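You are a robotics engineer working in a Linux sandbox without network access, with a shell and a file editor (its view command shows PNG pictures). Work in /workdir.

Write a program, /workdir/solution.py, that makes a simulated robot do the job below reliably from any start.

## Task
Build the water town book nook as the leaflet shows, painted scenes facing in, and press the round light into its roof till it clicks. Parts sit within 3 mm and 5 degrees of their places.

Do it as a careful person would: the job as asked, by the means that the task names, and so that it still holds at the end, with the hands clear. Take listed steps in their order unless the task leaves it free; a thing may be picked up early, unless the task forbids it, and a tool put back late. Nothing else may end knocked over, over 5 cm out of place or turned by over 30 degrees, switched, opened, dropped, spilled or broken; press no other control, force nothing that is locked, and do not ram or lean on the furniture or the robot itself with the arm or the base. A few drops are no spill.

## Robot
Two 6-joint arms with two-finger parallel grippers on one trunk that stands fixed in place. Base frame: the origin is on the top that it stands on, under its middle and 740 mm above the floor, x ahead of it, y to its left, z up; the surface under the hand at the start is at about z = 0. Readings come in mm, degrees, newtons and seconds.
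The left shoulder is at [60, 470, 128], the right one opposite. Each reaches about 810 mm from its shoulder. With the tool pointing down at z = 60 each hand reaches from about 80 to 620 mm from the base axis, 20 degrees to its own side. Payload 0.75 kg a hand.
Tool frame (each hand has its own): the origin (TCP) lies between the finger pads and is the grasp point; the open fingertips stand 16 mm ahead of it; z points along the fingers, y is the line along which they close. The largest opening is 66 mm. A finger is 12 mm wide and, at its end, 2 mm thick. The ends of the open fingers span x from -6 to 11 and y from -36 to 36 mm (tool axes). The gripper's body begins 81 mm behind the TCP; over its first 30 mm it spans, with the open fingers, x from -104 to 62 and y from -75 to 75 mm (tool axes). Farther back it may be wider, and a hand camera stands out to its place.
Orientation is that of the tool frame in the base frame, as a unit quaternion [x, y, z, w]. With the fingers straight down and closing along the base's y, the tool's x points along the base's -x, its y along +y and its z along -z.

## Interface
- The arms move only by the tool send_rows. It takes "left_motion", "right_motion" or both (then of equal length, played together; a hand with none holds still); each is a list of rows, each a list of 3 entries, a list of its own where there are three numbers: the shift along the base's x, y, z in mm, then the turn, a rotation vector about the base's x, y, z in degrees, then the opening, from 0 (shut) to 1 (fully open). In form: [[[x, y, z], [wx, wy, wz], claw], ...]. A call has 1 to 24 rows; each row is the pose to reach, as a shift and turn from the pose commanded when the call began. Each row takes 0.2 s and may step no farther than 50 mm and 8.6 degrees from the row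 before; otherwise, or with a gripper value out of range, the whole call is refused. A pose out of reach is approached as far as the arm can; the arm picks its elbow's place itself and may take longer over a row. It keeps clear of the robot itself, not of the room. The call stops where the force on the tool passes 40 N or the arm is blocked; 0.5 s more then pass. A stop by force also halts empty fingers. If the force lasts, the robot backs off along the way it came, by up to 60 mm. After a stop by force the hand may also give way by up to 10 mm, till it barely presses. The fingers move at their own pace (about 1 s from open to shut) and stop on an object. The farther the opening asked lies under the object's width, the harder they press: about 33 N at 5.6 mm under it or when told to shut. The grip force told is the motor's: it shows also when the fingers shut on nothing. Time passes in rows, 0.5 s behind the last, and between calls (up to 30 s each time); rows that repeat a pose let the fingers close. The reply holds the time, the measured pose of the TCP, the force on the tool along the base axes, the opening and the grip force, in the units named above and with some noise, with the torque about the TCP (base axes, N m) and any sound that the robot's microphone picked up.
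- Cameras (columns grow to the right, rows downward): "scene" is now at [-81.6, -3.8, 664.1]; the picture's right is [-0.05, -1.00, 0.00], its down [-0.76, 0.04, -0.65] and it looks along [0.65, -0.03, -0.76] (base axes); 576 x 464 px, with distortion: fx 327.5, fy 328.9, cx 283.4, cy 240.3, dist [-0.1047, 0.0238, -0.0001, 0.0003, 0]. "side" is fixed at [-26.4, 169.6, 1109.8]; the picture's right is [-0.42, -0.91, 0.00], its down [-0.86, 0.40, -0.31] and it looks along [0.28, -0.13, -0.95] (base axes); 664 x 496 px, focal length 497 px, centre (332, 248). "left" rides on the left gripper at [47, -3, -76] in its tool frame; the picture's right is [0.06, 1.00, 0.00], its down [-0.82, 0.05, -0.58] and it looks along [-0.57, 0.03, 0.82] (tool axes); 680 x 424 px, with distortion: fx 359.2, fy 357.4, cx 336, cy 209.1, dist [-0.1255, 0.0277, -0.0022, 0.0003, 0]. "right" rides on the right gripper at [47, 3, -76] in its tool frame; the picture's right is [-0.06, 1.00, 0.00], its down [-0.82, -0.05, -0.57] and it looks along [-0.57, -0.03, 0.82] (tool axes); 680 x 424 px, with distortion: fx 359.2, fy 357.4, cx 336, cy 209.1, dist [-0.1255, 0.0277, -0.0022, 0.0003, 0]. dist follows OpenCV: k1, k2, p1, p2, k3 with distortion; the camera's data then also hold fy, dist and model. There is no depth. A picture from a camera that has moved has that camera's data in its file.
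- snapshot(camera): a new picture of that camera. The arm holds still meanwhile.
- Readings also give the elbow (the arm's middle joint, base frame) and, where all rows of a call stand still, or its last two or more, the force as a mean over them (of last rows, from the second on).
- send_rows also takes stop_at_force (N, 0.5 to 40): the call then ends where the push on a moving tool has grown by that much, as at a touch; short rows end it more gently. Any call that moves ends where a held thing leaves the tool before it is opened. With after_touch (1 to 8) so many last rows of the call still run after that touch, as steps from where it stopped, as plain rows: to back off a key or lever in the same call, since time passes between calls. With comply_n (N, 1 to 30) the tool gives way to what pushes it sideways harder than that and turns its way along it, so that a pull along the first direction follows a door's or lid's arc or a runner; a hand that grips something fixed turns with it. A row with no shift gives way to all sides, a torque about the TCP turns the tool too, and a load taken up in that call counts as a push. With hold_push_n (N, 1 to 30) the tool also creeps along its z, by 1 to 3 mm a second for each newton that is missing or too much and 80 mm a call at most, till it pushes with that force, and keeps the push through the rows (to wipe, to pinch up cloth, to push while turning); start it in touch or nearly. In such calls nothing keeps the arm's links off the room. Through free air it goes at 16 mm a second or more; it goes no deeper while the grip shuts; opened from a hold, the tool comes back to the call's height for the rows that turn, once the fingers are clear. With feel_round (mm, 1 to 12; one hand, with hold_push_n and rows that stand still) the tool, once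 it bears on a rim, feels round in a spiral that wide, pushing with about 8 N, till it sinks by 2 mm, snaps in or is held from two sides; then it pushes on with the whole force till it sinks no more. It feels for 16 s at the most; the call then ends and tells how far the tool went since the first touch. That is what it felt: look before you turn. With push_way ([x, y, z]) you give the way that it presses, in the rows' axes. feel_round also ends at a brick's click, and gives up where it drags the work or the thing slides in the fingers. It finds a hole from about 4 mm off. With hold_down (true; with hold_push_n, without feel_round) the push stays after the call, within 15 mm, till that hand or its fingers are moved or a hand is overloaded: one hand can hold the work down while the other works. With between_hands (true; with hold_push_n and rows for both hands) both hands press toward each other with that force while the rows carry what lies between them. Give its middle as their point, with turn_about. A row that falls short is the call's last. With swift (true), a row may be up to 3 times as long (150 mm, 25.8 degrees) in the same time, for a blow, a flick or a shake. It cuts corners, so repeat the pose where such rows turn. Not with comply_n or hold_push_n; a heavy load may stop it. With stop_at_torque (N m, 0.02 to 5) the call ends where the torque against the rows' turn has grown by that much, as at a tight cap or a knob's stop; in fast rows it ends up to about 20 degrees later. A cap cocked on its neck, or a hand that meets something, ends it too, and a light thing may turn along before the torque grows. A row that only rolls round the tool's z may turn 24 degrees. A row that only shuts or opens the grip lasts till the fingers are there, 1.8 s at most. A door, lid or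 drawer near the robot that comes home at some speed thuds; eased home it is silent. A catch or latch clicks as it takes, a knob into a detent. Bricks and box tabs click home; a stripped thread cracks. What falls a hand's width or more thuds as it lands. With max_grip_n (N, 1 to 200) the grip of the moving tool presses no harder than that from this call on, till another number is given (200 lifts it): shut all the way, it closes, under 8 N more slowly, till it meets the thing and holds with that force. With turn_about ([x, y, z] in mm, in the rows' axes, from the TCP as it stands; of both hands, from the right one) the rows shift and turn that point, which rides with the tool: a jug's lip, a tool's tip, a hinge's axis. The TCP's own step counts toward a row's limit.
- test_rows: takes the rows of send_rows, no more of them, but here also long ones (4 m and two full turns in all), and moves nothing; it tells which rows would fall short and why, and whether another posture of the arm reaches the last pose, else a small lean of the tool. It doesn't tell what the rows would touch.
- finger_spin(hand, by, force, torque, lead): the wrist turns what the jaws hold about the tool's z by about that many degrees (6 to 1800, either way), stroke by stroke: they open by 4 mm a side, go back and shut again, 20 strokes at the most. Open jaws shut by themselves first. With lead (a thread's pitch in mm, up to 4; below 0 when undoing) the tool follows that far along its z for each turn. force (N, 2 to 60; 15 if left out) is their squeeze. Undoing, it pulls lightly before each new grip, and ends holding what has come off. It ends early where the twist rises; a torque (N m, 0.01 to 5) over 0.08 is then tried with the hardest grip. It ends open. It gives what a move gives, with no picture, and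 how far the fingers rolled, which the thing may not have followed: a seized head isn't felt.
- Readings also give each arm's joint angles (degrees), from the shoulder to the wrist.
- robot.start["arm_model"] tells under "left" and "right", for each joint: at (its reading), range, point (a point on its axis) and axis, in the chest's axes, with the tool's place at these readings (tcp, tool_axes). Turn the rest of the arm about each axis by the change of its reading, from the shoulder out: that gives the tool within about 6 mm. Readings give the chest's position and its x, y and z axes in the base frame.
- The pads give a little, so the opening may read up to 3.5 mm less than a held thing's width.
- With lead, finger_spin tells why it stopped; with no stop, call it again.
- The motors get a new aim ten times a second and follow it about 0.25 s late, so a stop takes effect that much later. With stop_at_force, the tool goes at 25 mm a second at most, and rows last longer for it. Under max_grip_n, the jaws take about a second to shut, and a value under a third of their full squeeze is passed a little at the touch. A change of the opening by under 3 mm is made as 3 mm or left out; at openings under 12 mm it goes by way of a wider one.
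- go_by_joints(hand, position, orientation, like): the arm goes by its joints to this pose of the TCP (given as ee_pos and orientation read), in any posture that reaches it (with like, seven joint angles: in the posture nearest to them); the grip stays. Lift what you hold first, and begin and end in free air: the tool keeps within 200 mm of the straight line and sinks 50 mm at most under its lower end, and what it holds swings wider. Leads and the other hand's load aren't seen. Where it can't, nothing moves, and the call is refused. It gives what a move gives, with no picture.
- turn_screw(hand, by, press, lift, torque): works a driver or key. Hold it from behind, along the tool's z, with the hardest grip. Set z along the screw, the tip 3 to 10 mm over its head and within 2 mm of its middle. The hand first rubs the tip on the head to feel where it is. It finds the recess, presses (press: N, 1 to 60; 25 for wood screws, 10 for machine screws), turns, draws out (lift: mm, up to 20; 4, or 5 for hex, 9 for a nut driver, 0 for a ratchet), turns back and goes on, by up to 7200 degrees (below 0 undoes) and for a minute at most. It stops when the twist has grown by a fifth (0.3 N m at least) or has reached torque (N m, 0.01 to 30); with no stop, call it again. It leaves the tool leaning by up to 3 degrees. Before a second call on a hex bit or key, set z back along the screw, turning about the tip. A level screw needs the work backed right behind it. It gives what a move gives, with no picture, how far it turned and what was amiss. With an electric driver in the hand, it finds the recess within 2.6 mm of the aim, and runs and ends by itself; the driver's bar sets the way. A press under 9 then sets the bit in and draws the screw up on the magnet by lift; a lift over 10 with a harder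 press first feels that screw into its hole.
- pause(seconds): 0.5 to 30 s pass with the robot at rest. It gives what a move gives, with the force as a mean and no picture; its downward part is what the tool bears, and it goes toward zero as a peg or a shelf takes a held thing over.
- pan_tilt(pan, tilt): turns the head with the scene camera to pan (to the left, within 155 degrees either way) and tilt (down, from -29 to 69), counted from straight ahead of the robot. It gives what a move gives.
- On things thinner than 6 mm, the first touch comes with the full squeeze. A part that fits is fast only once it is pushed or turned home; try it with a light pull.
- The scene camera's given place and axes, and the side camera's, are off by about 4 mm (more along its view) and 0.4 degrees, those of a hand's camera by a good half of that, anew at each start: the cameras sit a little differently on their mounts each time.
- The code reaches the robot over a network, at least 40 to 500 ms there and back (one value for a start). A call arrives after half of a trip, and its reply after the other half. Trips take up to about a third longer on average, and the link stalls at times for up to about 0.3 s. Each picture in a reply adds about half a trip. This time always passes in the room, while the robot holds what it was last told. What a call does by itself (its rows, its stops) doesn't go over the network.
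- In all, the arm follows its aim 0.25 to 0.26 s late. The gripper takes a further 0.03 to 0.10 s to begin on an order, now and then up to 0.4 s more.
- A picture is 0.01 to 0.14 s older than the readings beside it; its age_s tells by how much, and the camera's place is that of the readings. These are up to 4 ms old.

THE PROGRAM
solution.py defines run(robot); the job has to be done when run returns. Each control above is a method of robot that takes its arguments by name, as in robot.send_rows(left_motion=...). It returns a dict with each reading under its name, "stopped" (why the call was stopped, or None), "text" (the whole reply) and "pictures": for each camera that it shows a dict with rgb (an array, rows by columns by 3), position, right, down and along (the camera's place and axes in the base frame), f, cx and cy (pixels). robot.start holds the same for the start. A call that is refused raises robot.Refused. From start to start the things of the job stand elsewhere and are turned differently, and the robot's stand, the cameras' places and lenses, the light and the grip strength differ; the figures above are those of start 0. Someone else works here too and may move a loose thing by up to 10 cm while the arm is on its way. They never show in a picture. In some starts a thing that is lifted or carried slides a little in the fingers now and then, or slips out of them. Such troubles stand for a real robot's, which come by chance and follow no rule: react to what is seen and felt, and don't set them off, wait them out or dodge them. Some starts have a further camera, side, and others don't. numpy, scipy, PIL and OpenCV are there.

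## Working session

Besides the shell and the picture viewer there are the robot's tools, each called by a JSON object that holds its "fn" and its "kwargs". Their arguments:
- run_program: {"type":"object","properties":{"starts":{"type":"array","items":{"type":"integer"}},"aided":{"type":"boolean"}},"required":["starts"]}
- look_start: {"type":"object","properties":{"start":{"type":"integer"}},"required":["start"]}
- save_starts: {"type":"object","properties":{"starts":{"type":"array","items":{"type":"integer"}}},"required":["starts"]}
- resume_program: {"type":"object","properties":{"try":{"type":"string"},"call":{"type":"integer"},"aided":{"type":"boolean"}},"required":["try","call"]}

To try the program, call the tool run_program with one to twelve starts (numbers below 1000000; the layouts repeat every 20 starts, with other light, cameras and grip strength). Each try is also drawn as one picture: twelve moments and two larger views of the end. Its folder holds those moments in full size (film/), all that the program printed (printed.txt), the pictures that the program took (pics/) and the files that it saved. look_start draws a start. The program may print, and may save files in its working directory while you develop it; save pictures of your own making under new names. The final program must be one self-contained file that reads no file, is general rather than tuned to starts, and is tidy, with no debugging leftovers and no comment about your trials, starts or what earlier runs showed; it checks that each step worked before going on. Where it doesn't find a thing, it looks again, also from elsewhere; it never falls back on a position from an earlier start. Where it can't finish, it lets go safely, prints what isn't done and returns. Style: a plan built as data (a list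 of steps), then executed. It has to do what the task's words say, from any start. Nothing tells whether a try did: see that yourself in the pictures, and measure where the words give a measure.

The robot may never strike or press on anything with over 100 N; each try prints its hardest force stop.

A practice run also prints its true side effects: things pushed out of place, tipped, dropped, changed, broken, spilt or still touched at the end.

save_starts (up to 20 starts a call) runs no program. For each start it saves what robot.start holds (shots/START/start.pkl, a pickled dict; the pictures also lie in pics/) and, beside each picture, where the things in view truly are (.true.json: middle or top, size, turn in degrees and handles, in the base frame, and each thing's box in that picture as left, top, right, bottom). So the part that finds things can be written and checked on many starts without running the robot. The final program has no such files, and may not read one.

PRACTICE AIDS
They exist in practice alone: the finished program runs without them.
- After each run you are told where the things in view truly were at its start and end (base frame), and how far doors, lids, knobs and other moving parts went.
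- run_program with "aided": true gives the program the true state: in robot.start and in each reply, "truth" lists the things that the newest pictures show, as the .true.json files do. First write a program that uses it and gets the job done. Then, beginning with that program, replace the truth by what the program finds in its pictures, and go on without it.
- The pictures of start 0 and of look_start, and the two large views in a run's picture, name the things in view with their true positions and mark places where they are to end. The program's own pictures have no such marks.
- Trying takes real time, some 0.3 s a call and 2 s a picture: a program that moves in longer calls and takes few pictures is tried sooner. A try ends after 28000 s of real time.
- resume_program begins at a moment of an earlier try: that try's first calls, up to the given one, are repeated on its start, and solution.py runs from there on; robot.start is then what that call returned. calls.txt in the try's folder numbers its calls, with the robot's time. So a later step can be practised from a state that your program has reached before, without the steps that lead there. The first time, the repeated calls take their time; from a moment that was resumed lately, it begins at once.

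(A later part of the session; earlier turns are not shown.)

```bash
cd /workdir && cat src/a_geom.py src/b_kin.py src/c_shape.py src/d_kit.py
```

```text
"""Builds the water town book nook. Lengths are in mm, poses are 4 x 4 matrices."""
import functools
import itertools
from dataclasses import dataclass, field

import cv2
import numpy as np
from scipy.ndimage import maximum_filter
from scipy.sparse.csgraph import dijkstra
from scipy.spatial import ConvexHull
from scipy.spatial.transform import Rotation

DEG = np.pi / 180
HANDS = ("left", "right")
OTHER = {"left": "right", "right": "left"}
RNG = np.random.default_rng(1)


class Trouble(Exception):
    """A step did not work."""


class Stopped(Trouble):
    """A move ended early."""


# ------------------------------------------------------------------ poses

def frame(rotation=np.eye(3), position=(0, 0, 0)):
    pose = np.eye(4)
    pose[:3, :3] = rotation
    pose[:3, 3] = position
    return pose


def shift(x=0, y=0, z=0):
    return frame(position=(x, y, z))


def spin(axis, angle):
    """Rotation matrices about a coordinate axis, for one angle or an array of them (radians)."""
    i = "xyz".index(axis)
    j, k = (i + 1) % 3, (i + 2) % 3
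    matrix = np.zeros(np.shape(angle) + (3, 3))
    matrix[..., i, i] = 1
    matrix[..., j, j] = matrix[..., k, k] = np.cos(angle)
    matrix[..., k, j] = np.sin(angle)
    matrix[..., j, k] = -np.sin(angle)
    return matrix


def turn(axis, degrees):
    return frame(spin(axis, degrees * DEG))


def inv(pose):
    return frame(pose[:3, :3].T, -pose[:3, :3].T @ pose[:3, 3])


def apply(pose, points):
    return np.asarray(points) @ pose[:3, :3].T + pose[:3, 3]


def unit(vectors):
    return vectors / np.maximum(np.linalg.norm(vectors, axis=-1, keepdims=True), 1e-9)


def nudge(six):
    """The pose of a shift and a rotation vector."""
    return frame(cv2.Rodrigues(np.asarray(six[3:], float))[0], six[:3])


def as_six(pose):
    return np.r_[pose[:3, 3], Rotation.from_matrix(pose[:3, :3]).as_rotvec()]


def gap(a, b):
    """How far two poses lie apart, in mm and in degrees."""
    six = as_six(inv(a) @ b)
    return np.linalg.norm(six[:3]), np.linalg.norm(six[3:]) / DEG


def blend(a, b, share):
    return a @ nudge(share * as_six(inv(a) @ b))


def heading(pose):
    return np.arctan2(pose[1, 0] - pose[0, 1], pose[0, 0] + pose[1, 1]) / DEG


# ------------------------------------------------------------------ the arms' kinematics

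UPPER_ARM = np.array([60.0, 0, 300])
FOREARM, HAND_LENGTH = 300.0, 199.7
JOINT_LOW = np.array([-170, -95, 10, -168, 14, -168]) * DEG
JOINT_HIGH = np.array([170, 66, 165, 168, 121, 168]) * DEG
DOWN = turn("y", 180)


def chain(shoulder, joints):
    """Frames of upper arm, forearm, wrist link and tool, for an array of joint angles."""
    q = np.moveaxis(np.asarray(joints), -1, 0)
    upper = spin("z", q[0]) @ spin("y", q[1])
    fore = upper @ spin("y", q[2])
    link = fore @ spin("z", q[3]) @ spin("y", q[4])
    elbow = shoulder + upper @ UPPER_ARM
    wrist = elbow + FOREARM * fore[..., 2]
    tip = wrist + HAND_LENGTH * link[..., 2]
    poses = np.zeros((4,) + q[0].shape + (4, 4))
    poses[..., 3, 3] = 1
    for pose, rotation, position in zip(poses, (upper, fore, link, link @ spin("z", q[5])),
                                        (shoulder, elbow, wrist, tip)):
        pose[..., :3, :3] = rotation
        pose[..., :3, 3] = position
    return poses


def solve_joints(shoulder, tools):
    """Joint angles for an array of tool poses; not a number where the wrist is out of reach."""
    wrist = tools[..., :3, 3] - HAND_LENGTH * tools[..., :3, 2] - shoulder
    x, y, z = np.moveaxis(wrist, -1, 0)
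    reach, upper = np.linalg.norm(wrist, axis=-1), np.linalg.norm(UPPER_ARM)
    slope = np.arctan2(np.hypot(x, y), z)
    with np.errstate(invalid="ignore"):
        rise = np.arccos((upper**2 + reach**2 - FOREARM**2) / (2 * upper * reach))
        fall = np.arccos((FOREARM**2 + reach**2 - upper**2) / (2 * FOREARM * reach))
    waist = np.arctan2(y, x)
    lift = slope - rise - np.arctan2(UPPER_ARM[0], UPPER_ARM[2])
    rest = np.swapaxes(spin("z", waist) @ spin("y", slope + fall), -1, -2) @ tools[..., :3, :3]
    return np.stack([waist, lift, slope + fall - lift,
                     np.arctan2(rest[..., 1, 2], rest[..., 0, 2]),
                     np.arccos(np.clip(rest[..., 2, 2], -1, 1)),
                     np.arctan2(rest[..., 2, 1], -rest[..., 2, 0])], axis=-1)


def joint_room(joints):
    """Degrees left to the nearest end of a joint's working range."""
    room = np.minimum(joints - JOINT_LOW, JOINT_HIGH - joints).min(axis=-1) / DEG
    return np.nan_to_num(room, nan=-99)


# ------------------------------------------------------------------ shapes

def block(x, y, z):
    """Corners of a box. Each extent is a (from, to) pair, or a width about zero."""
    spans = [s if np.ndim(s) else (-s / 2, s / 2) for s in (x, y, z)]
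    return np.array(list(itertools.product(*spans)), float)


def circle(radius, z, sides=32, at=(0, 0)):
    angles = np.arange(sides) * 2 * np.pi / sides
    return np.c_[at[0] + radius * np.cos(angles), at[1] + radius * np.sin(angles), np.full(sides, z)]


def turned(profile, sides=32, at=(0, 0)):
    """Corners of a round body, from (radius, height) pairs."""
    return np.vstack([circle(radius, z, sides, at) for radius, z in profile])


def tapered(profile, at=(0, 0)):
    """Corners of a square body, from (width, height) pairs."""
    return np.vstack([block(width, width, (z, z)) for width, z in profile]) + (*at, 0)


def slab(outline, thickness):
    """Corners of a sheet that lies across the x axis, from (y, z) pairs."""
    return np.array([(x, y, z) for x in (-thickness / 2, thickness / 2) for y, z in outline], float)


def mirrored(outline):
    return list(outline) + [(-y, z) for y, z in reversed(outline)]


def rectangle(x, y, z):
    """Outline of a flat box, corner after corner."""
    corners = np.unique(block(x, y, z), axis=0)
    return corners[[0, 1, 3, 2]]


def hull_of(corners):
    """Face planes (normal, offset) and edges (two ends, two faces) of a convex body."""
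    hull = ConvexHull(corners)
    _, first, face = np.unique(np.round(hull.equations * (300, 300, 300, 10)), axis=0,
                               return_index=True, return_inverse=True)
    edges = [(*np.delete(simplex, k), face[i], face[j])
             for i, simplex in enumerate(hull.simplices) for k, j in enumerate(hull.neighbors[i])
             if face[i] < face[j]]
    return hull.equations[first], np.array(edges)


class Shape:
    """Convex solids, with points along all the edges that a camera may see.

    A solid is (corners, colour). A coat (facing, from height, colour) repaints the faces that look
    one way. A mark is a flat figure on a face: (outline, facing, colour inside, colour around).
    """

    def __init__(self, solids, marks=(), coats=(), spacing=2.0):
        self.solids = [corners for corners, _ in solids]
        self.corners = np.vstack(self.solids)
        self.middle = (self.corners.min(0) + self.corners.max(0)) / 2
        self.half = self.corners.max(0) - self.middle
        self.radius = np.linalg.norm(self.corners - self.middle, axis=1).max()
        hulls = [hull_of(corners) for corners in self.solids]
        self.planes = np.vstack([planes for planes, _ in hulls])
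        self.starts = np.cumsum([0] + [len(planes) for planes, _ in hulls[:-1]])
        paints = np.array([PAINT[colour] for _, colour in solids])
        lines = [(corners[a], corners[b], planes[[f, g], :3], corners.mean(0), paints[[k, k]], k)
                 for k, (corners, (planes, edges)) in enumerate(zip(self.solids, hulls))
                 for a, b, f, g in edges]
        lines += [(a, b, [facing, facing], outline.mean(0), [PAINT[inside], PAINT[around]], -1)
                  for outline, facing, inside, around in marks
                  for a, b in zip(outline, np.roll(outline, 1, axis=0))]
        a, b, faces, within, colours, owner = (np.array(column) for column in zip(*lines))
        length = np.linalg.norm(b - a, axis=1)
        count = np.ceil(length / spacing).astype(int)
        line = np.repeat(np.arange(len(a)), count)
        share = np.concatenate([(np.arange(n) + 0.5) / n for n in count])
        points = a[line] + share[:, None] * (b - a)[line]
        twins = (paints == colours[line, :1]) & (np.arange(len(solids)) != owner[line, None])
        seam = np.zeros(len(line), bool)
        for one, two in (faces[line].swapaxes(0, 1), faces[line, ::-1].swapaxes(0, 1)):
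            seam |= (((self.depths(points + 0.2 * one - 0.3 * two) < 0) & twins).any(1)
                     & (self.depths(points + 0.2 * one + 0.3 * two) > 0).all(1))
        keep = (~seam | (owner[line] < 0)) & (self.depths(points) > -0.3).all(1)
        line, self.points = line[keep], points[keep]
        self.along, self.length = unit(b - a)[line], (length / count)[line]
        self.faces, self.within, self.colours = faces[line], within[line], colours[line]
        self.marked = owner[line] < 0
        self.sharp = (self.faces[:, 0] * self.faces[:, 1]).sum(1) < 0.6
        self.widths = np.full(self.colours.shape, 1e6)
        for facing, height, colour in coats:
            covered = (self.points[:, 2] >= height) & ~self.marked
            coated = (self.faces @ facing > 0.99) & covered[:, None]
            self.colours[coated] = PAINT[colour]
            self.widths[coated[:, ::-1]] = np.ptp(self.corners @ facing)

    def depths(self, points):
        """How far each point lies outside each solid (below zero: inside)."""
        heights = points @ self.planes[:, :3].T + self.planes[:, 3]
        return np.maximum.reduceat(heights, self.starts, axis=1)

    def distances(self, points, care):
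        """At least how far each point is from the shape; coarse beyond the distances cared for."""
        distance = np.linalg.norm(np.maximum(np.abs(points - self.middle) - self.half, 0), axis=1)
        near = distance < care
        exact = self.depths(points[near]).min(1)
        distance[near] = np.where(exact < 0, exact, np.maximum(exact, distance[near]))
        return distance

    def hides(self, eye, points, swell=0.0):
        """Which points lie behind this shape, seen from the eye."""
        rays = points - eye
        towards = self.middle - eye
        nearest = np.clip(rays @ towards / (rays**2).sum(1), 0, 1)
        hidden = np.linalg.norm(nearest[:, None] * rays - towards, axis=1) < self.radius + swell + 1
        slope = (rays[hidden] @ self.planes[:, :3].T).astype(np.float32)
        slope[np.abs(slope) < 1e-6] = 1e-6
        cross = (swell - self.planes[:, 3] - self.planes[:, :3] @ eye).astype(np.float32) / slope
        enter = np.maximum.reduceat(np.where(slope < 0, cross, 0), self.starts, axis=1)
        leave = np.minimum.reduceat(np.where(slope > 0, cross, 1), self.starts, axis=1)
        hidden[hidden] = (np.maximum(enter, 0) < np.minimum(leave, 1)).any(1)
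        return hidden


# ------------------------------------------------------------------ the kit

# Each paint as it looks lit and shaded, in a picture balanced on the plinth's paving.
PALETTE = {
    "any": ((255, 255, 255), (9, 9, 9)),
    "paving": ((185, 186, 180), (120, 120, 115)),
    "canal": ((85, 155, 190), (55, 105, 130)),
    "dark": ((75, 58, 48), (22, 16, 12)),
    "green": ((115, 174, 90), (75, 115, 58)),
    "red": ((200, 76, 66), (100, 30, 26)),
    "orange": ((175, 125, 80), (115, 80, 50)),
    "yellow": ((255, 225, 105), (165, 143, 65)),
    "hull": ((140, 102, 78), (62, 44, 28)),
    "slate": ((90, 92, 96), (30, 30, 30)),
    "ply": ((108, 88, 74), (48, 37, 28)),
    "birch": ((205, 180, 132), (112, 94, 64)),
    "pine": ((180, 145, 108), (80, 58, 35)),
    "gold": ((205, 168, 62), (135, 108, 42)),
    "leaf": ((112, 160, 80), (40, 68, 26)),
    "bark": ((95, 75, 62), (42, 31, 22)),
    "white": ((235, 235, 232), (95, 93, 86)),
    "grey": ((135, 140, 145), (80, 84, 88)),
    "night": ((52, 65, 98), (26, 30, 48)),
    "stone": ((158, 160, 160), (80, 78, 72)),
    "lacquer": ((145, 45, 38), (60, 20, 16)),
    "beam": ((106, 84, 76), (48, 32, 25)),
    "roof": ((95, 99, 110), (30, 31, 35)),
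    "ring": ((78, 80, 86), (15, 16, 19)),
    "board": ((160, 152, 132), (95, 90, 77)),
    "table": ((185, 160, 128), (112, 94, 72)),
    "finger": ((80, 80, 80), (14, 14, 14)),
    "jade": ((55, 110, 80), (25, 60, 40)),
    "brick": ((135, 95, 68), (68, 48, 35)),
    "plaster": ((184, 180, 171), (95, 93, 88)),
    "moon": ((195, 190, 145), (120, 115, 85)),
    "hill": ((40, 55, 62), (20, 27, 28)),
    "paper": ((215, 209, 200), (135, 130, 124)),
}
PAINT = {name: index for index, name in enumerate(PALETTE)}
COLOURS = np.array(list(PALETTE.values()), np.float32) / 255

UP, FRONT, BACK = np.array([(0, 0, 1), (-1, 0, 0), (1, 0, 0)])
BOARD_TOP, PLINTH_TOP, PEG, PANEL_TOP = 9, 31, 14, 150
HOLES = {"green": (47, 26), "red": (52, -27), "orange": (-40, 4), "yellow": (-46, -31)}
BRIDGE_X, END_SLOT, SIDE_SLOT = 4, 78, 50


def plinth_shape():
    """The plinth. Its frame is the middle of its top, with x towards the far end of the canal."""
    marks = []
    for side in (-1, 1):
        marks += [(rectangle(8.2, 76.6, 0) + (side * END_SLOT, 0, 0), UP, "dark", "any"),
                  (rectangle(121.2, 8.2, 0) + (0, side * SIDE_SLOT, 0), UP, "dark", "paving"),
                  (rectangle(11.25, 11.25, 0) + (BRIDGE_X, side * 30, 0), UP, "dark", "paving")]
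    for colour, at in HOLES.items():
        marks += [(rectangle(11.25, 11.25, 0) + (*at, 0), UP, "dark", colour),
                  (circle(11.1, 0, 24, at), UP, colour, "any")]
    return Shape([(block(180, 124, (-22, 0)), "dark")], marks, [(UP, -1, "paving")], spacing=3)


def board_shape():
    """The board that the plinth is let into, with its holders, in the plinth's frame."""
    holders = [((22, 22, 12), at) for at in
               [(15, 135), (15, 205), (-65, 135), (-65, 205), (-70, -125), (-70, -185)]]
    for side in (-1, 1):
        holders += [((24, 6, 47), (20, -155 + 50 * side)),
                    ((22, 16, 18), (155, 135 + 26 * side)), ((22, 16, 18), (155, 285 + 26 * side)),
                    ((16, 22, 18), (30 + 42 * side, 385)), ((16, 22, 18), (40 + 42 * side, -385)),
                    ((30, 138, 6), (82 * side, 0))]
    top = BOARD_TOP - PLINTH_TOP
    solids = [(block(x, y, (top, top + z)) + (*at, 0), "pine") for (x, y, z), at in holders]
    return Shape([(block((-110, 190), 840, (-PLINTH_TOP, top)), "board")] + solids, spacing=5)


def leaflet_shape(side=((0, 0), (0, 4), (148, 265), (152, 265), (193, 0))):
    """The leaflet on its stand; its frame is the middle of its lower edge."""
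    return Shape([(np.array([(x, y, z) for x, z in side for y in (-210, 210)], float), "paper")], spacing=6)


def peg(colour="ply", at=(0, 0)):
    return tapered([(8, 0), (8, PEG)], at), colour


def pagoda_shape():
    solids = [peg(), (turned([(3.2, 87), (3.2, 93), (1, 100)], 12), "gold")]
    for tier in range(4):
        z, room, eave = PEG + 17.9 * tier, 24.2 - 3.3 * tier, 34.6 - 2.86 * tier
        ridge = (room - 3.3, z + 16.7) if tier < 3 else (7, 87)
        solids += [(tapered([(room, max(z - 1.2, PEG)), (room, z + 12.5)]), "lacquer"),
                   (tapered([(eave, z + 12.5), (eave, z + 13.3), ridge]), "slate")]
    return Shape(solids)


def tree_shape():
    return Shape([peg("pine"), (turned([(8, PEG), (4.6, 19.2)], 16), "bark"),
                  (turned([(4.6, 19.2), (3.85, 48.5)], 16), "bark"),
                  (turned([(15.5, 48.5), (17.5, 52), (17.3, 80), (11.6, 90), (4.5, 96)], 24), "leaf")])


def bridge_shape():
    angles = np.radians([0, 22.5, 45, 67.5, 90])
    arch = np.c_[18 * np.cos(angles), PEG + 20 * np.sin(angles)]
    deck = np.c_[arch[:, 0], np.interp(arch[:, 0], (13, 40), (46, 28))]
    pieces = [[arch[0], (40, PEG), (40, 28), deck[0]]]
    pieces += [[*arch[k:k + 2], *deck[k:k + 2]] for k in range(4)]
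    solids = [(slab(np.array(piece) * (side, 1), 20), "stone") for piece in pieces for side in (-1, 1)]
    return Shape(solids + [peg(at=(0, -30)), peg(at=(0, 30))])


def boat_shape():
    hull = np.vstack([block(44, 8, (PEG, 23)), block(20, 18, (PEG, 23))])
    canopy = slab(mirrored([(8, 23), (8, 30.2), (5.2, 35), (2, 37)]), 18)
    return Shape([peg(), (hull, "hull"), (canopy, "slate")])


def lamp_shape():
    tiers = [(12.8, PEG, 18.3, "slate"), (5.5, 18.3, 59.3, "slate"), (14, 59.3, 75, "gold"), (14.2, 75, 78, "slate")]
    return Shape([peg()] + [(block(width, width, (low, high)), colour) for width, low, high, colour in tiers])


def ring_on_face(radius, height):
    return circle(radius, -2.5, 40)[:, [2, 0, 1]] + (0, 0, height)


def end_panel_shape(marks, coats):
    """Sky or gate. A panel stands across the x axis, with its painted face towards -x."""
    solids = [(block(5, 73.5, (0, PEG)), "ply"), (block(5, 105, (PEG, 164)), "ply")]
    return Shape(solids, marks, coats + [(BACK, 0, "birch")], spacing=3)


def wall_shape(houses, back):
    solids = [(block(5, 118, (0, PEG)), "ply"), (block(5, 150, (PEG, 152)), "ply")]
    top = np.array([(75, 152), (75, 164), (6.6, 164), (4.4, 161), (4.4, 152)])
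    solids += [(slab(top * (side, 1), 5), "ply") for side in (-1, 1)]
    coats = [(FRONT, 0, "slate"), (FRONT, 25, houses), (FRONT, 125, "night"), (BACK, 0, back)]
    return Shape(solids, (), coats, spacing=3)


def beam_shape():
    solids = [(block(8, 105, (32.3, 44)), "beam"), (slab(mirrored([(43, 26.4), (47, 32.3)]), 8), "beam")]
    lantern = [(3, 0), (7.5, 4.5), (7.5, 13.5), (3, 18)]
    return Shape(solids + [(turned(lantern, 16, (0, y)), "red") for y in (-26, 0, 26)])


def roof_shape():
    return Shape([(block(175, 119, (0, 14)), "roof"), (turned([(25, 14), (25, 28)]), "ring")],
                 [(circle(20.5, 28), UP, "any", "ring")], spacing=3)


def light_shape():
    return Shape([(turned([(18, 0), (20, 2), (20, 24.3), (18.3, 26)]), "white")],
                 [(circle(9.1, 26), UP, "grey", "white")])


@dataclass
class Grip:
    """A way to take a part: the fingers close on a point, along the y axis turned by each of the turns."""
    point: tuple
    width: float
    turns: tuple = (90, 270)
    leans: tuple = tuple(range(0, 71, 10))
    reaches: tuple = (8,)
    penalty: float = 0.0

    def poses(self):
        """The tool's poses in the part's frame, and what speaks against each."""
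        return [(shift(*self.point) @ turn("z", about) @ turn("y", lean) @ DOWN @ turn("z", flip)
                 @ shift(-PAD_MIDDLE, 0, reach - FINGER_TIP), self.penalty + (lean / 45) ** 2)
                for about in self.turns for lean in self.leans for flip in (0, 180) for reach in self.reaches
                if lean or not flip]


@dataclass(eq=False)
class Part:
    """A part of the kit: how it looks, where it belongs, and where it was last seen."""
    name: str
    shape: Shape
    keys: tuple  # its main paints
    place: np.ndarray = None  # in the plinth's frame
    turns: tuple = (0,)  # turns about its upright axis that make no difference
    grips: tuple = ()
    rests: tuple = (np.eye(4),)  # the ways it may lie on the table
    tips: tuple = ((0, 0, 0),)  # the points that have to meet their holes
    depth: float = PEG
    aside: tuple = (0, 0)  # it comes down this far beside its place, clear of its neighbours
    sign: Shape = None  # the piece of it that has its main paints, if not all of it
    pose: np.ndarray = None
    spread: np.ndarray = None
    state: str = "loose"


def kit():
    """The parts, by name."""
    def at(x, y, z=-PEG, about=0):
        return shift(x, y, z) @ turn("z", about)

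    half, quarters, round_about = (0, 180), (0, 90, 180, 270), tuple(range(0, 360, 15))
    upright, steep = np.eye(4), tuple(range(0, 91, 10))
    end_grips = [Grip((0, y, 156), 5, reaches=(10,), penalty=abs(y) / 15) for y in (0, -15, 15)]
    wall_grips = [Grip((0, y, 152), 5, reaches=(12,), penalty=abs(y) / 15) for y in (0, -18, 18)]
    end_tips, wall_tips = [((0, -y, 0), (0, y, 0)) for y in (36, 59)]
    sky = end_panel_shape([(ring_on_face(18.8, 118.5), FRONT, "moon", "night")],
                          [(FRONT, 0, "hill"), (FRONT, 50, "night")])
    gate = end_panel_shape([(ring_on_face(51.4, 88), FRONT, "slate", "plaster"),
                            (ring_on_face(45.3, 88), FRONT, "any", "slate")],
                           [(FRONT, 0, "slate"), (FRONT, 22, "plaster")])
    parts = [
        Part("plinth", plinth_shape(), ("canal",), np.eye(4), state="placed",
             sign=Shape([(block(176, (-15, 19), (-4, 0)), "canal")])),
        Part("leaflet", leaflet_shape(), ("paper",), sign=leaflet_shape([(0, 0), (8, 0), (60, 108), (68, 108)])),
        Part("tree", tree_shape(), ("leaf", "bark"), at(*HOLES["green"]), quarters,
             [Grip((0, 0, 67), 35, round_about, steep, (7,))],
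             [turn("y", 90) @ turn("z", roll) for roll in (0, 30, 60)] + [upright]),
        Part("pagoda", pagoda_shape(), ("lacquer", "slate"), at(*HOLES["red"]), quarters,
             [Grip((0, 0, 80.5), 26, quarters, steep, (10,))], [upright, turn("y", 94.6)]),
        Part("bridge", bridge_shape(), ("stone",), at(BRIDGE_X, 0), half,
             [Grip((0, y, 41), 20, leans=steep, reaches=(6,), penalty=abs(y) / 8) for y in (0, -6, 6)]
             + [Grip((0, 0, 40), 12, (0, 180), (90,), (6,), 9)],
             [upright, turn("y", 90)], ((0, -30, 0), (0, 30, 0))),
        Part("boat", boat_shape(), ("hull", "slate"), at(*HOLES["orange"]), half,
             [Grip((0, 0, 24), 18, half, reaches=(6,)), Grip((0, 0, 21), 44, leans=steep, reaches=(4,), penalty=2)],
             [upright, turn("x", 90)]),
        Part("lamp", lamp_shape(), ("gold", "slate"), at(*HOLES["yellow"]), quarters,
             [Grip((0, 0, 68), 14, quarters, steep, (8, 4))], [upright, turn("y", 90)]),
        Part("sky", sky, ("night", "hill", "moon"), at(END_SLOT, 0), grips=end_grips, tips=end_tips, aside=(8, 0)),
        Part("green wall", wall_shape("plaster", "jade"), ("plaster", "night", "gold", "jade"), at(0, SIDE_SLOT, about=90),
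             grips=wall_grips, tips=wall_tips, aside=(-8, 8)),
        Part("red wall", wall_shape("brick", "lacquer"), ("brick", "night", "gold", "lacquer"), at(0, -SIDE_SLOT, about=-90),
             grips=wall_grips, tips=wall_tips, aside=(-8, -8)),
        Part("gate", gate, ("plaster", "slate"), at(-END_SLOT, 0), grips=end_grips,
             tips=end_tips, aside=(-10, 0),
             sign=Shape([(block(5, 105, (PEG, 45)), "plaster"), (block(5, 105, (132, 164)), "plaster")])),
        Part("beam", beam_shape(), ("beam", "red"), at(0, 0, PANEL_TOP - 44), half,
             [Grip((0, 0, 37), 8, leans=steep)], [upright, turn("y", 96)],
             ((0, -50, 32), (0, 50, 32)), depth=12),
        Part("roof", roof_shape(), ("roof",), at(0, 0, PANEL_TOP - 8), half,
             [Grip((0, 0, 23), 50, round_about, reaches=(6, 3))],
             tips=[(x, y, 0) for x in (-80, 80) for y in (-52, 52)], depth=8),
        Part("light", light_shape(), ("white", "grey"), at(0, 0, PANEL_TOP + 6), round_about,
             [Grip((0, 0, 22), 40, round_about, reaches=(5, 2))], [upright, turn("x", 180), turn("x", 90)]),
    ]
    return {part.name: part for part in parts}
```

```bash
cd /workdir && cat src/e_vision.py src/f_body.py src/g_room.py
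```

```text
# ------------------------------------------------------------------ pictures

def look_up(image, pixels):
    """Values of an image at an array of (column, row) places."""
    places = np.ascontiguousarray(pixels, np.float32).reshape(len(pixels), -1, 2)
    values = cv2.remap(image, places, None, cv2.INTER_LINEAR, borderMode=cv2.BORDER_CONSTANT)
    return values.reshape(pixels.shape[:-1] + image.shape[2:])


def likeness(seen, paints):
    """From 0 to 1: may these colours be those paints, somewhere between shaded and lit?"""
    lit, shaded = COLOURS[paints, 0], COLOURS[paints, 1]
    share = np.clip((seen.sum(-1) - shaded.sum(-1)) / (lit - shaded).sum(-1), 0, 1)
    paint = shaded + share[..., None] * (lit - shaded)
    light = (seen * paint).sum(-1) / (paint * paint).sum(-1) + 1e-3
    tint = np.linalg.norm(seen - light[..., None] * paint, axis=-1) / (np.linalg.norm(seen, axis=-1) + 0.15)
    return np.where(paints == PAINT["any"], 1, 1 / (1 + (tint / 0.09) ** 2 + (np.log(light) / 0.4) ** 2) ** 2)


class Picture:
    """A picture with its lens distortion taken out, and the camera's pose as read."""

    def __init__(self, data, gain=(1, 1, 1)):
        height, width = data["rgb"].shape[:2]
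        self.focal = float(data["f"])
        self.centre = np.array([data["cx"] + 36, data["cy"] + 20])
        self.size = np.array([width + 72, height + 40])
        lens = np.array([[self.focal, 0, data["cx"]], [0, data.get("fy", self.focal), data["cy"]], [0, 0, 1]])
        plain = np.array([[self.focal, 0, self.centre[0]], [0, self.focal, self.centre[1]], [0, 0, 1]])
        maps = cv2.initUndistortRectifyMap(lens, np.array(data.get("dist", np.zeros(5)), float), None,
                                           plain, tuple(self.size.tolist()), cv2.CV_32FC1)
        self.rgb = cv2.remap(np.ascontiguousarray(data["rgb"], np.uint8), *maps, cv2.INTER_CUBIC,
                             borderMode=cv2.BORDER_REPLICATE)
        self.valid = ((maps[0] > 3) & (maps[0] < width - 4) & (maps[1] > 3) & (maps[1] < height - 4))
        self.valid[[0, -1]] = self.valid[:, [0, -1]] = False
        axes = np.array([data["right"], data["down"], data["along"]], float).T
        self.read = frame(Rotation.from_matrix(axes).as_matrix(), data["position"])
        self.balance(gain)

    def balance(self, gain):
        self.colours = cv2.GaussianBlur(self.rgb * (np.array(gain, np.float32) / 255), (0, 0), 0.8)

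    def pixels(self, points):
        """Where points, given in the camera's frame, appear."""
        return self.focal * points[..., :2] / np.maximum(points[..., 2:], 1) + self.centre

    def shows(self, pixels):
        column, row = np.moveaxis(np.clip(np.rint(pixels), 0, self.size - 1).astype(int), -1, 0)
        return self.valid[row, column]


class Edges:
    """The edge points of a shape that a camera sees, with their normals in the picture."""

    def __init__(self, picture, shape, pose, screens=(), most=500):
        """pose leads from the shape to the camera; screens are (shape, pose, swell) in the way."""
        eye = inv(pose)[:3, 3]
        facing = np.einsum("nj,nkj->nk", unit(eye - shape.points), shape.faces)
        front, back = facing.max(1), facing.min(1)
        index = np.flatnonzero(np.where(shape.marked, front > 0.2, (front > 0) & ((back <= 0) | shape.sharp)))
        points = apply(pose, shape.points[index])
        index = index[(points[:, 2] > 20) & picture.shows(picture.pixels(points))]
        thinning = max(1, round(len(index) / most / 1.5))
        index = index[::thinning]
        index = index[~shape.hides(eye, shape.points[index], -0.2)]
        for screen, screen_pose, swell in screens:
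            into = inv(screen_pose)
            index = index[~screen.hides(into[:3, 3], apply(into @ pose, shape.points[index]), swell)]
        main, marked = facing[index].argmax(1), shape.marked[index]
        fold = (back[index] > 0) & ~marked
        self.points = apply(pose, shape.points[index])
        broad = shape.widths[index] * facing[index] * picture.focal / self.points[:, 2:] > 4
        colours = np.where(broad, shape.colours[index], PAINT["any"])
        self.inside = np.choose(main, colours.T)
        self.outside = np.where(marked | fold, np.choose(1 - main, colours.T), PAINT["any"])
        self.crease = fold & (shape.colours[index, 0] == shape.colours[index, 1])
        self.pixels = picture.pixels(self.points)
        run = picture.pixels(self.points + 0.1 * shape.along[index] @ pose[:3, :3].T) - self.pixels
        normals = unit(run[:, ::-1] * (1, -1))
        within = np.where(fold[:, None], shape.points[index] - shape.faces[index, 1 - main], shape.within[index])
        inward = picture.pixels(apply(pose, within)) - self.pixels
        self.normals = normals * np.where((inward * normals).sum(1) > 0, -1, 1)[:, None]
        self.weight = (np.minimum(10 * np.linalg.norm(run, axis=1) * shape.length[index] * thinning, 12)
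                       * np.where(self.crease, 0.35, 1))
        x, y, z = self.points.T
        self.lever = picture.focal / z[:, None] * np.c_[
            self.normals, -(self.normals[:, 0] * x + self.normals[:, 1] * y) / z]

    def __len__(self):
        return len(self.points)

    def evidence(self, picture, reach):
        """Along each normal: the offsets of the steps in colour, and how well each suits this edge."""
        steps = np.arange(-reach - 3, reach + 4)
        places = self.pixels[:, None] + steps[:, None] * self.normals[:, None]
        side = 1.2 * self.normals[:, None, ::-1] * (1, -1)
        before, after = look_up(picture.colours, places - side), look_up(picture.colours, places + side)
        seen = (before + after + look_up(picture.colours, places)) / 3
        slope = np.linalg.norm(seen[:, 2:] - seen[:, :-2], axis=-1)
        low, here, high = slope[:, 1:-3], slope[:, 2:-2], slope[:, 3:-1]
        askew = np.linalg.norm(after - before, axis=-1)[:, 3:-3]
        inner, outer = (seen[:, :-6] + seen[:, 1:-5]) / 2, (seen[:, 6:] + seen[:, 5:-1]) / 2
        floor = 0.02 + 0.025 * np.linalg.norm(inner + outer, axis=-1)
        strength = here**2 / (here**2 + floor**2 + 3 * askew**2) * ((here >= low) & (here > high))
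        strength *= 0.03 + 0.97 * likeness(inner, self.inside[:, None])
        strength *= 0.03 + 0.97 * likeness(outer, self.outside[:, None])
        strength *= picture.shows(places[:, 3:-3])
        offsets = steps[3:-3] + np.clip(0.5 * (high - low) / np.maximum(2 * here - low - high, 1e-6), -0.5, 0.5)
        best = np.argsort(-strength, axis=1)[:, :5]
        return np.take_along_axis(offsets, best, 1), np.take_along_axis(strength, best, 1)


# ------------------------------------------------------------------ fitting shapes to pictures

class Unknown:
    """A pose to be found, with a first guess and how far that may be off (own axes; mm, degrees)."""

    def __init__(self, pose, mm=None, degrees=None, spread=None):
        self.pose, self.guess = pose.copy(), pose.copy()
        if spread is None:
            spread = np.diag(np.r_[np.broadcast_to(mm, 3), np.broadcast_to(degrees, 3) * DEG] ** 2)
        self.doubt = self.spread = spread


def links_of(links):
    """The pose at the end of a row of poses, and the pose of each unknown among them."""
    pose, places = np.eye(4), []
    for link in links:
        pose = pose @ (link.pose if isinstance(link, Unknown) else link)
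        if isinstance(link, Unknown):
            places.append((link, pose))
    return pose, places


@dataclass
class Sight:
    """One shape in one picture. Camera, shape and screens each lie at the end of a row of poses."""
    picture: Picture
    camera: list
    shape: Shape
    links: list
    screens: list = field(default_factory=list)
    match: float = 0.0
    length: float = 0.0

    def edges(self, most=500):
        back = inv(links_of(self.camera)[0])
        screens = [(shape, back @ links_of(links)[0], swell) for shape, links, swell in self.screens]
        return Edges(self.picture, self.shape, back @ links_of(self.links)[0], screens, most)

    def slopes(self, edges, unknowns):
        """How each edge point moves along its normal as the unknowns change."""
        camera, camera_places = links_of(self.camera)
        points, lever = apply(camera, edges.points), edges.lever @ camera[:3, :3].T
        slopes = np.zeros((len(edges), len(unknowns), 6))
        for sign, places in ((-1, camera_places), (1, links_of(self.links)[1])):
            for unknown, pose in places:
                if unknown in unknowns:
                    slopes[:, unknowns.index(unknown)] += sign * np.c_[
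                        lever @ pose[:3, :3], np.cross(points - pose[:3, 3], lever) @ pose[:3, :3]]
        return slopes.reshape(len(edges), 6 * len(unknowns))


def fit(sights, unknowns, reaches=(10, 4, 3)):
    """Moves the unknowns till the shapes' edges lie on those of the pictures."""
    size = 6 * len(unknowns)
    firmness = np.zeros((size, size))
    for k, unknown in enumerate(unknowns):
        firmness[6 * k:6 * k + 6, 6 * k:6 * k + 6] = np.linalg.inv(unknown.doubt)
    for reach in reaches:
        found = [(sight, sight.edges()) for sight in sights]
        for sight in sights:
            sight.match = sight.length = 0.0
        found = [(sight, edges) for sight, edges in found if len(edges)]
        if not found:
            return
        slopes = np.vstack([sight.slopes(edges, unknowns) for sight, edges in found])
        weight = np.concatenate([edges.weight for _, edges in found]) / 8
        offsets, strength = map(np.vstack, zip(*(edges.evidence(sight.picture, reach) for sight, edges in found)))
        drift = np.concatenate([as_six(inv(unknown.guess) @ unknown.pose) for unknown in unknowns])

        def settle(change, widths):
            for width in widths:
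                miss = offsets - (slopes @ change)[:, None]
                chance = strength * np.exp(-0.5 * (miss / width) ** 2)
                total = chance.sum(1)
                trust = weight * total / (total + 0.12) / (0.25 + 0.5 * width**2)
                pull = (chance * miss).sum(1) / (total + 1e-9)
                normal = slopes.T @ (trust[:, None] * slopes) + firmness
                change = change + np.linalg.solve(normal, slopes.T @ (trust * pull) - firmness @ (drift + change))
            close = (strength * np.exp(-0.5 * (offsets - (slopes @ change)[:, None]) ** 2)).max(1)
            worth = 3 * weight @ close - 0.5 * (drift + change) @ firmness @ (drift + change)
            return worth, change, normal, close

        trials = [settle(np.zeros(size), np.geomspace(reach / 2.5, 0.9, 8))]
        if reach > 5:
            scatter = np.linalg.inv(firmness + slopes.T @ slopes / len(slopes) * 8 / reach**2)
            starts = RNG.multivariate_normal(np.zeros(size), scatter, 300, method="eigh")
            some = slice(None, None, max(1, len(slopes) // 250))
            miss = offsets[some] - (starts @ slopes[some].T)[..., None]
            promise = (strength[some] / (1 + (miss / 2) ** 2)).max(-1) @ weight[some]
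            trials += [settle(starts[k], np.geomspace(2.2, 0.9, 7)) for k in np.argsort(-promise)[:6]]
        _, change, normal, close = max(trials, key=lambda trial: trial[0])
        spread = np.linalg.inv(normal)
        for k, unknown in enumerate(unknowns):
            unknown.pose = unknown.pose @ nudge(change[6 * k:6 * k + 6])
            unknown.spread = spread[6 * k:6 * k + 6, 6 * k:6 * k + 6]
        for (sight, edges), part in zip(found, np.split(close, np.cumsum([len(e) for _, e in found])[:-1])):
            counted = edges.weight * ~edges.crease
            sight.length = counted.sum()
            sight.match = counted @ np.minimum(part / 0.5, 1) / max(sight.length, 1e-9)


def slide(sight, span, stride=2):
    """Searches the picture around a sight for its outline: (agreement, shift in pixels)."""
    edges = sight.edges(90)
    if len(edges) < 8:
        return 0.0, np.zeros(2)
    steps = np.arange(-span, span + 1, stride)
    shifts = np.stack(np.meshgrid(steps, steps), -1).reshape(-1, 2)
    keep = ~edges.crease
    places = edges.pixels[keep, None] + shifts
    across = (1 + 0.8 * stride) * edges.normals[keep, None]
    inner, outer = look_up(sight.picture.colours, places - across), look_up(sight.picture.colours, places + across)
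    step = ((inner - outer) ** 2).sum(-1)
    agree = (0.25 + 0.75 * step / (step + 0.01)) * likeness(inner, edges.inside[keep, None])
    agree *= likeness(outer, edges.outside[keep, None])
    score = edges.weight[keep] @ agree / edges.weight[keep].sum()
    return score.max(), shifts[score.argmax()].astype(float)


# ------------------------------------------------------------------ the robot's body

FULL_OPENING, FINGER_TIP, PAD_MIDDLE = 66, 16, 2.7
FINGER = np.array([(16, -2.4, 7.8, 0, 2), (-60, -23.2, 25.5, 4, 26)])  # z, then from and to in x and y
PALM = Shape([(block((-26, 30), 150, (-113, -81)), "finger"), (block(60, 62, (-215, -113)), "finger"),
              (block((-104, -26), 48, (-138, -92)), "finger"), (block((30, 62), 22, (-100, -64)), "finger")], spacing=50)
FOREARM_SHAPE = Shape([(block(56, 84, (-30, FOREARM + 20)), "finger")], spacing=50)
UPPER_ARM_SHAPE = Shape([(block((-30, 30), 90, (0, 300)), "finger"), (block((-30, 85), 90, (270, 330)), "finger")],
                        spacing=50)
FOOT = Shape([(turned([(105, -128), (105, -105), (70, -55), (70, 25)], 12), "finger")], spacing=50)
MAST = Shape([(turned([(62, 0), (62, 60), (45, 90)], 12, (-10, 0)), "finger"),
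              (block((-130, 25), 70, (0, 600)), "finger")], spacing=50)
PALM_BALLS = np.array([(x, y, -97, 22) for x in (-10, 14) for y in (-58, -29, 0, 29, 58)]
                      + [(-82, 0, -112, 34), (-48, 0, -125, 28), (47, 0, -82, 20)]
                      + [(0, 0, z, 42) for z in (-135, -168, -200)], float)
FOREARM_BALLS = np.array([(0, 0, z, 45) for z in range(0, 280, 45)], float)


@functools.cache
def finger_shape(opening):
    """Both fingers, at an opening in whole millimetres."""
    base = (-81, -23.2, 20, 4, 26)
    shape = Shape([(np.vstack([block((back, front), side * (opening / 2 + np.array([inner, outer])), (z, z))
                               for z, back, front, inner, outer in [*FINGER, base]]), "finger")
                   for side in (-1, 1)], spacing=3)
    shape.sharp[:] = False
    return shape


@functools.cache
def hand_balls(opening):
    """Balls (centre, radius) that fill the gripper, in the tool's frame."""
    balls = []
    for z in (15, 12, 8, 3, -3, -10, -18, -28, -40, -54, -70):
        back, front, inner, outer = (np.interp(z, FINGER[::-1, 0], FINGER[::-1, k]) for k in range(1, 5))
        radius = (outer - inner) / 2
        balls += [(x, side * (opening / 2 + inner + radius), z, radius * 1.1)
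                  for x in np.linspace(back + 0.7 * radius, front - 0.7 * radius, 3) for side in (-1, 1)]
    return np.vstack([balls, PALM_BALLS])


@functools.cache
def cover(shape):
    """Points all over a shape."""
    axes = [np.linspace(-half, half, 1 + 2 * int(np.ceil(half / 14))) for half in shape.half]
    grid = np.stack(np.meshgrid(*axes), -1).reshape(-1, 3) + shape.middle
    points = np.vstack([shape.points, grid[shape.depths(grid).min(1) < 0.1]])
    points = points[np.argsort(-np.linalg.norm(points - shape.middle, axis=1))]
    return points[np.unique(np.round(points / 9), axis=0, return_index=True)[1]]


def load_balls(shape, hold):
    """Balls that cover a held shape; hold is its pose in the tool's frame."""
    return np.c_[apply(hold, cover(shape)), np.ones(len(cover(shape)))]


# ------------------------------------------------------------------ the room and ways through it

TABLE = ((40, 770), (-640, 640))
LEVERS = np.array([620, 560, 480, 230, 280, 140])  # how far a joint's turn moves the hand, at most
SAFE_HEIGHT = 125
WALL = Shape([(block((TABLE[0][1] + 20, 1200), 2400, (0, 1200)), "any")], spacing=500)
UNSEEN_TALL = Shape([(block((170, 900), 1300, (0, 178)), "any"), (block((540, 900), 1300, (0, 270)), "any")],
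                    spacing=500)
UNSEEN_LOW = Shape([(block((130, 900), 1300, (0, 100)), "any")], spacing=500)


class Room:
    """All that is known to stand on the table."""

    def __init__(self):
        self.parts = kit()
        self.plinth = self.parts["plinth"]
        self.board = board_shape()
        self.arms = {}

    def things(self, without=()):
        """(shape, pose) of the board and of each part that is not in a hand."""
        things = [(part.shape, part.pose) for part in self.parts.values()
                  if part.pose is not None and part.state != "held" and part not in without]
        return things + [(self.board, self.plinth.pose)] * (self.plinth.pose is not None)

    def obstacles(self, arm, without=()):
        missing = [part.shape.half[2] for part in self.parts.values() if part.pose is None and part not in without]
        unseen = [UNSEEN_TALL if max(missing) > 60 else UNSEEN_LOW] if missing else []
        fixed = [(shape, np.eye(4)) for shape in [WALL, MAST] + unseen]
        feet = [(FOOT, shift(*shoulder)) for shoulder in SHOULDERS.values()]
        return self.things(without) + fixed + feet + arm.other.body()

    def floor(self, points):
        """The height of the board or the table under some points."""
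        if self.plinth.pose is None:
            return np.full(np.shape(points)[:-1], BOARD_TOP)
        local = apply(inv(self.plinth.pose), points) - self.board.middle
        return np.where((np.abs(local[..., :2]) < self.board.half[:2]).all(-1), BOARD_TOP, 0)

    def put_down(self, shape, pose):
        """The pose moved up or down till the shape touches what is under it."""
        corners = apply(pose, shape.corners)
        return shift(z=(self.floor(corners) - corners[:, 2]).max()) @ pose


def clearance(obstacles, centres, radii, care=30):
    """For each set of balls, the least distance to the table and the obstacles, up to care."""
    points, radii = centres.reshape(-1, 3), np.tile(radii, len(centres))
    room = np.minimum(points[:, 2] - radii, care)
    if len(points):
        low, high = (points - radii[:, None]).min(0) - care, (points + radii[:, None]).max(0) + care
        for shape, pose in obstacles:
            middle, half = apply(pose, shape.middle), np.abs(pose[:3, :3]) @ shape.half
            if (middle + half > low).all() and (middle - half < high).all():
                room = np.minimum(room, shape.distances(apply(inv(pose), points), radii + room) - radii)
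    return room.reshape(centres.shape[:2]).min(1, initial=care)


def carry(poses, balls):
    """The centres of balls that ride on each of some poses."""
    return balls[:, :3] @ poses[:, :3, :3].swapaxes(1, 2) + poses[:, None, :3, 3]


def straight(start, end, step):
    """Joint angles from one posture to another, so that the hand moves by about a step at most."""
    count = int(np.linalg.norm((end - start) * LEVERS) / step) + 1
    return np.linspace(start, end, count + 1)


def route(arm, goal, margin):
    """Postures that lead the arm to the goal, clear of everything and high where it can; or None."""
    obstacles, ends = arm.room.obstacles(arm), np.array([arm.joints, goal])
    at_ends = np.minimum(arm.clearance(ends, obstacles, care=margin), margin) - 1.5

    def needed(joints):
        away = np.linalg.norm((joints[:, None] - ends) * LEVERS, axis=-1)
        return np.minimum((at_ends + 0.12 * np.maximum(away - 15, 0)).min(1), margin - 0.1)

    def lifted(tool):
        inward = unit((arm.shoulder - tool[:3, 3]) * (1, 1, 0))
        return [shift(*(up * UP + back * way)) @ tool for up in (0, 35, 80, 140, 210)
                for back, way in ((0, inward), (60, -tool[:3, 2]), (70, inward), (160, inward)) if up or back]

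    nodes = np.vstack([ends, arm.solve(np.array([pose for tool in arm.tool(ends) for pose in lifted(tool)]))])
    for count in (25, 120, 300):
        share = RNG.uniform(size=(count, 1))
        spare = share * ends[0] + (1 - share) * ends[1] + RNG.normal(size=(count, 6)) * count**0.5 * 2 * DEG
        spare[:, 1] -= RNG.uniform(0, 40, count) * DEG
        nodes = np.vstack([nodes, spare])
        usable = joint_room(nodes) > 0
        usable[usable] = arm.clearance(nodes[usable], obstacles, care=margin) > needed(nodes[usable])
        usable[:2] = True
        nodes = nodes[usable]
        lowest = arm.lowest(nodes)
        places = arm.tool(nodes)[:, :2, 3]
        sweep = np.linalg.norm(places[:, None] - places, axis=-1) + 80 * np.abs(nodes[:, None] - nodes)[..., 3:].sum(-1)
        cost = (70 + np.linalg.norm((nodes[:, None] - nodes) * LEVERS, axis=-1)
                + sweep * np.maximum(SAFE_HEIGHT - np.minimum(lowest[:, None], lowest), 0) / 20)
        free = set()
        for _ in range(2 * count):
            lengths, before = dijkstra(cost, indices=1, return_predecessors=True)
            if np.isinf(lengths[0]):
                break
            way = [0]
            while way[-1] != 1:
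                way.append(before[way[-1]])
            for a, b in zip(way, way[1:]):
                steps = straight(nodes[a], nodes[b], 0.7 * margin)
                if (a, b) not in free and (arm.clearance(steps, obstacles, care=margin) < needed(steps)).any():
                    cost[a, b] = cost[b, a] = np.inf
                    break
                free.add((a, b))
            else:
                return nodes[way]
    return None
```

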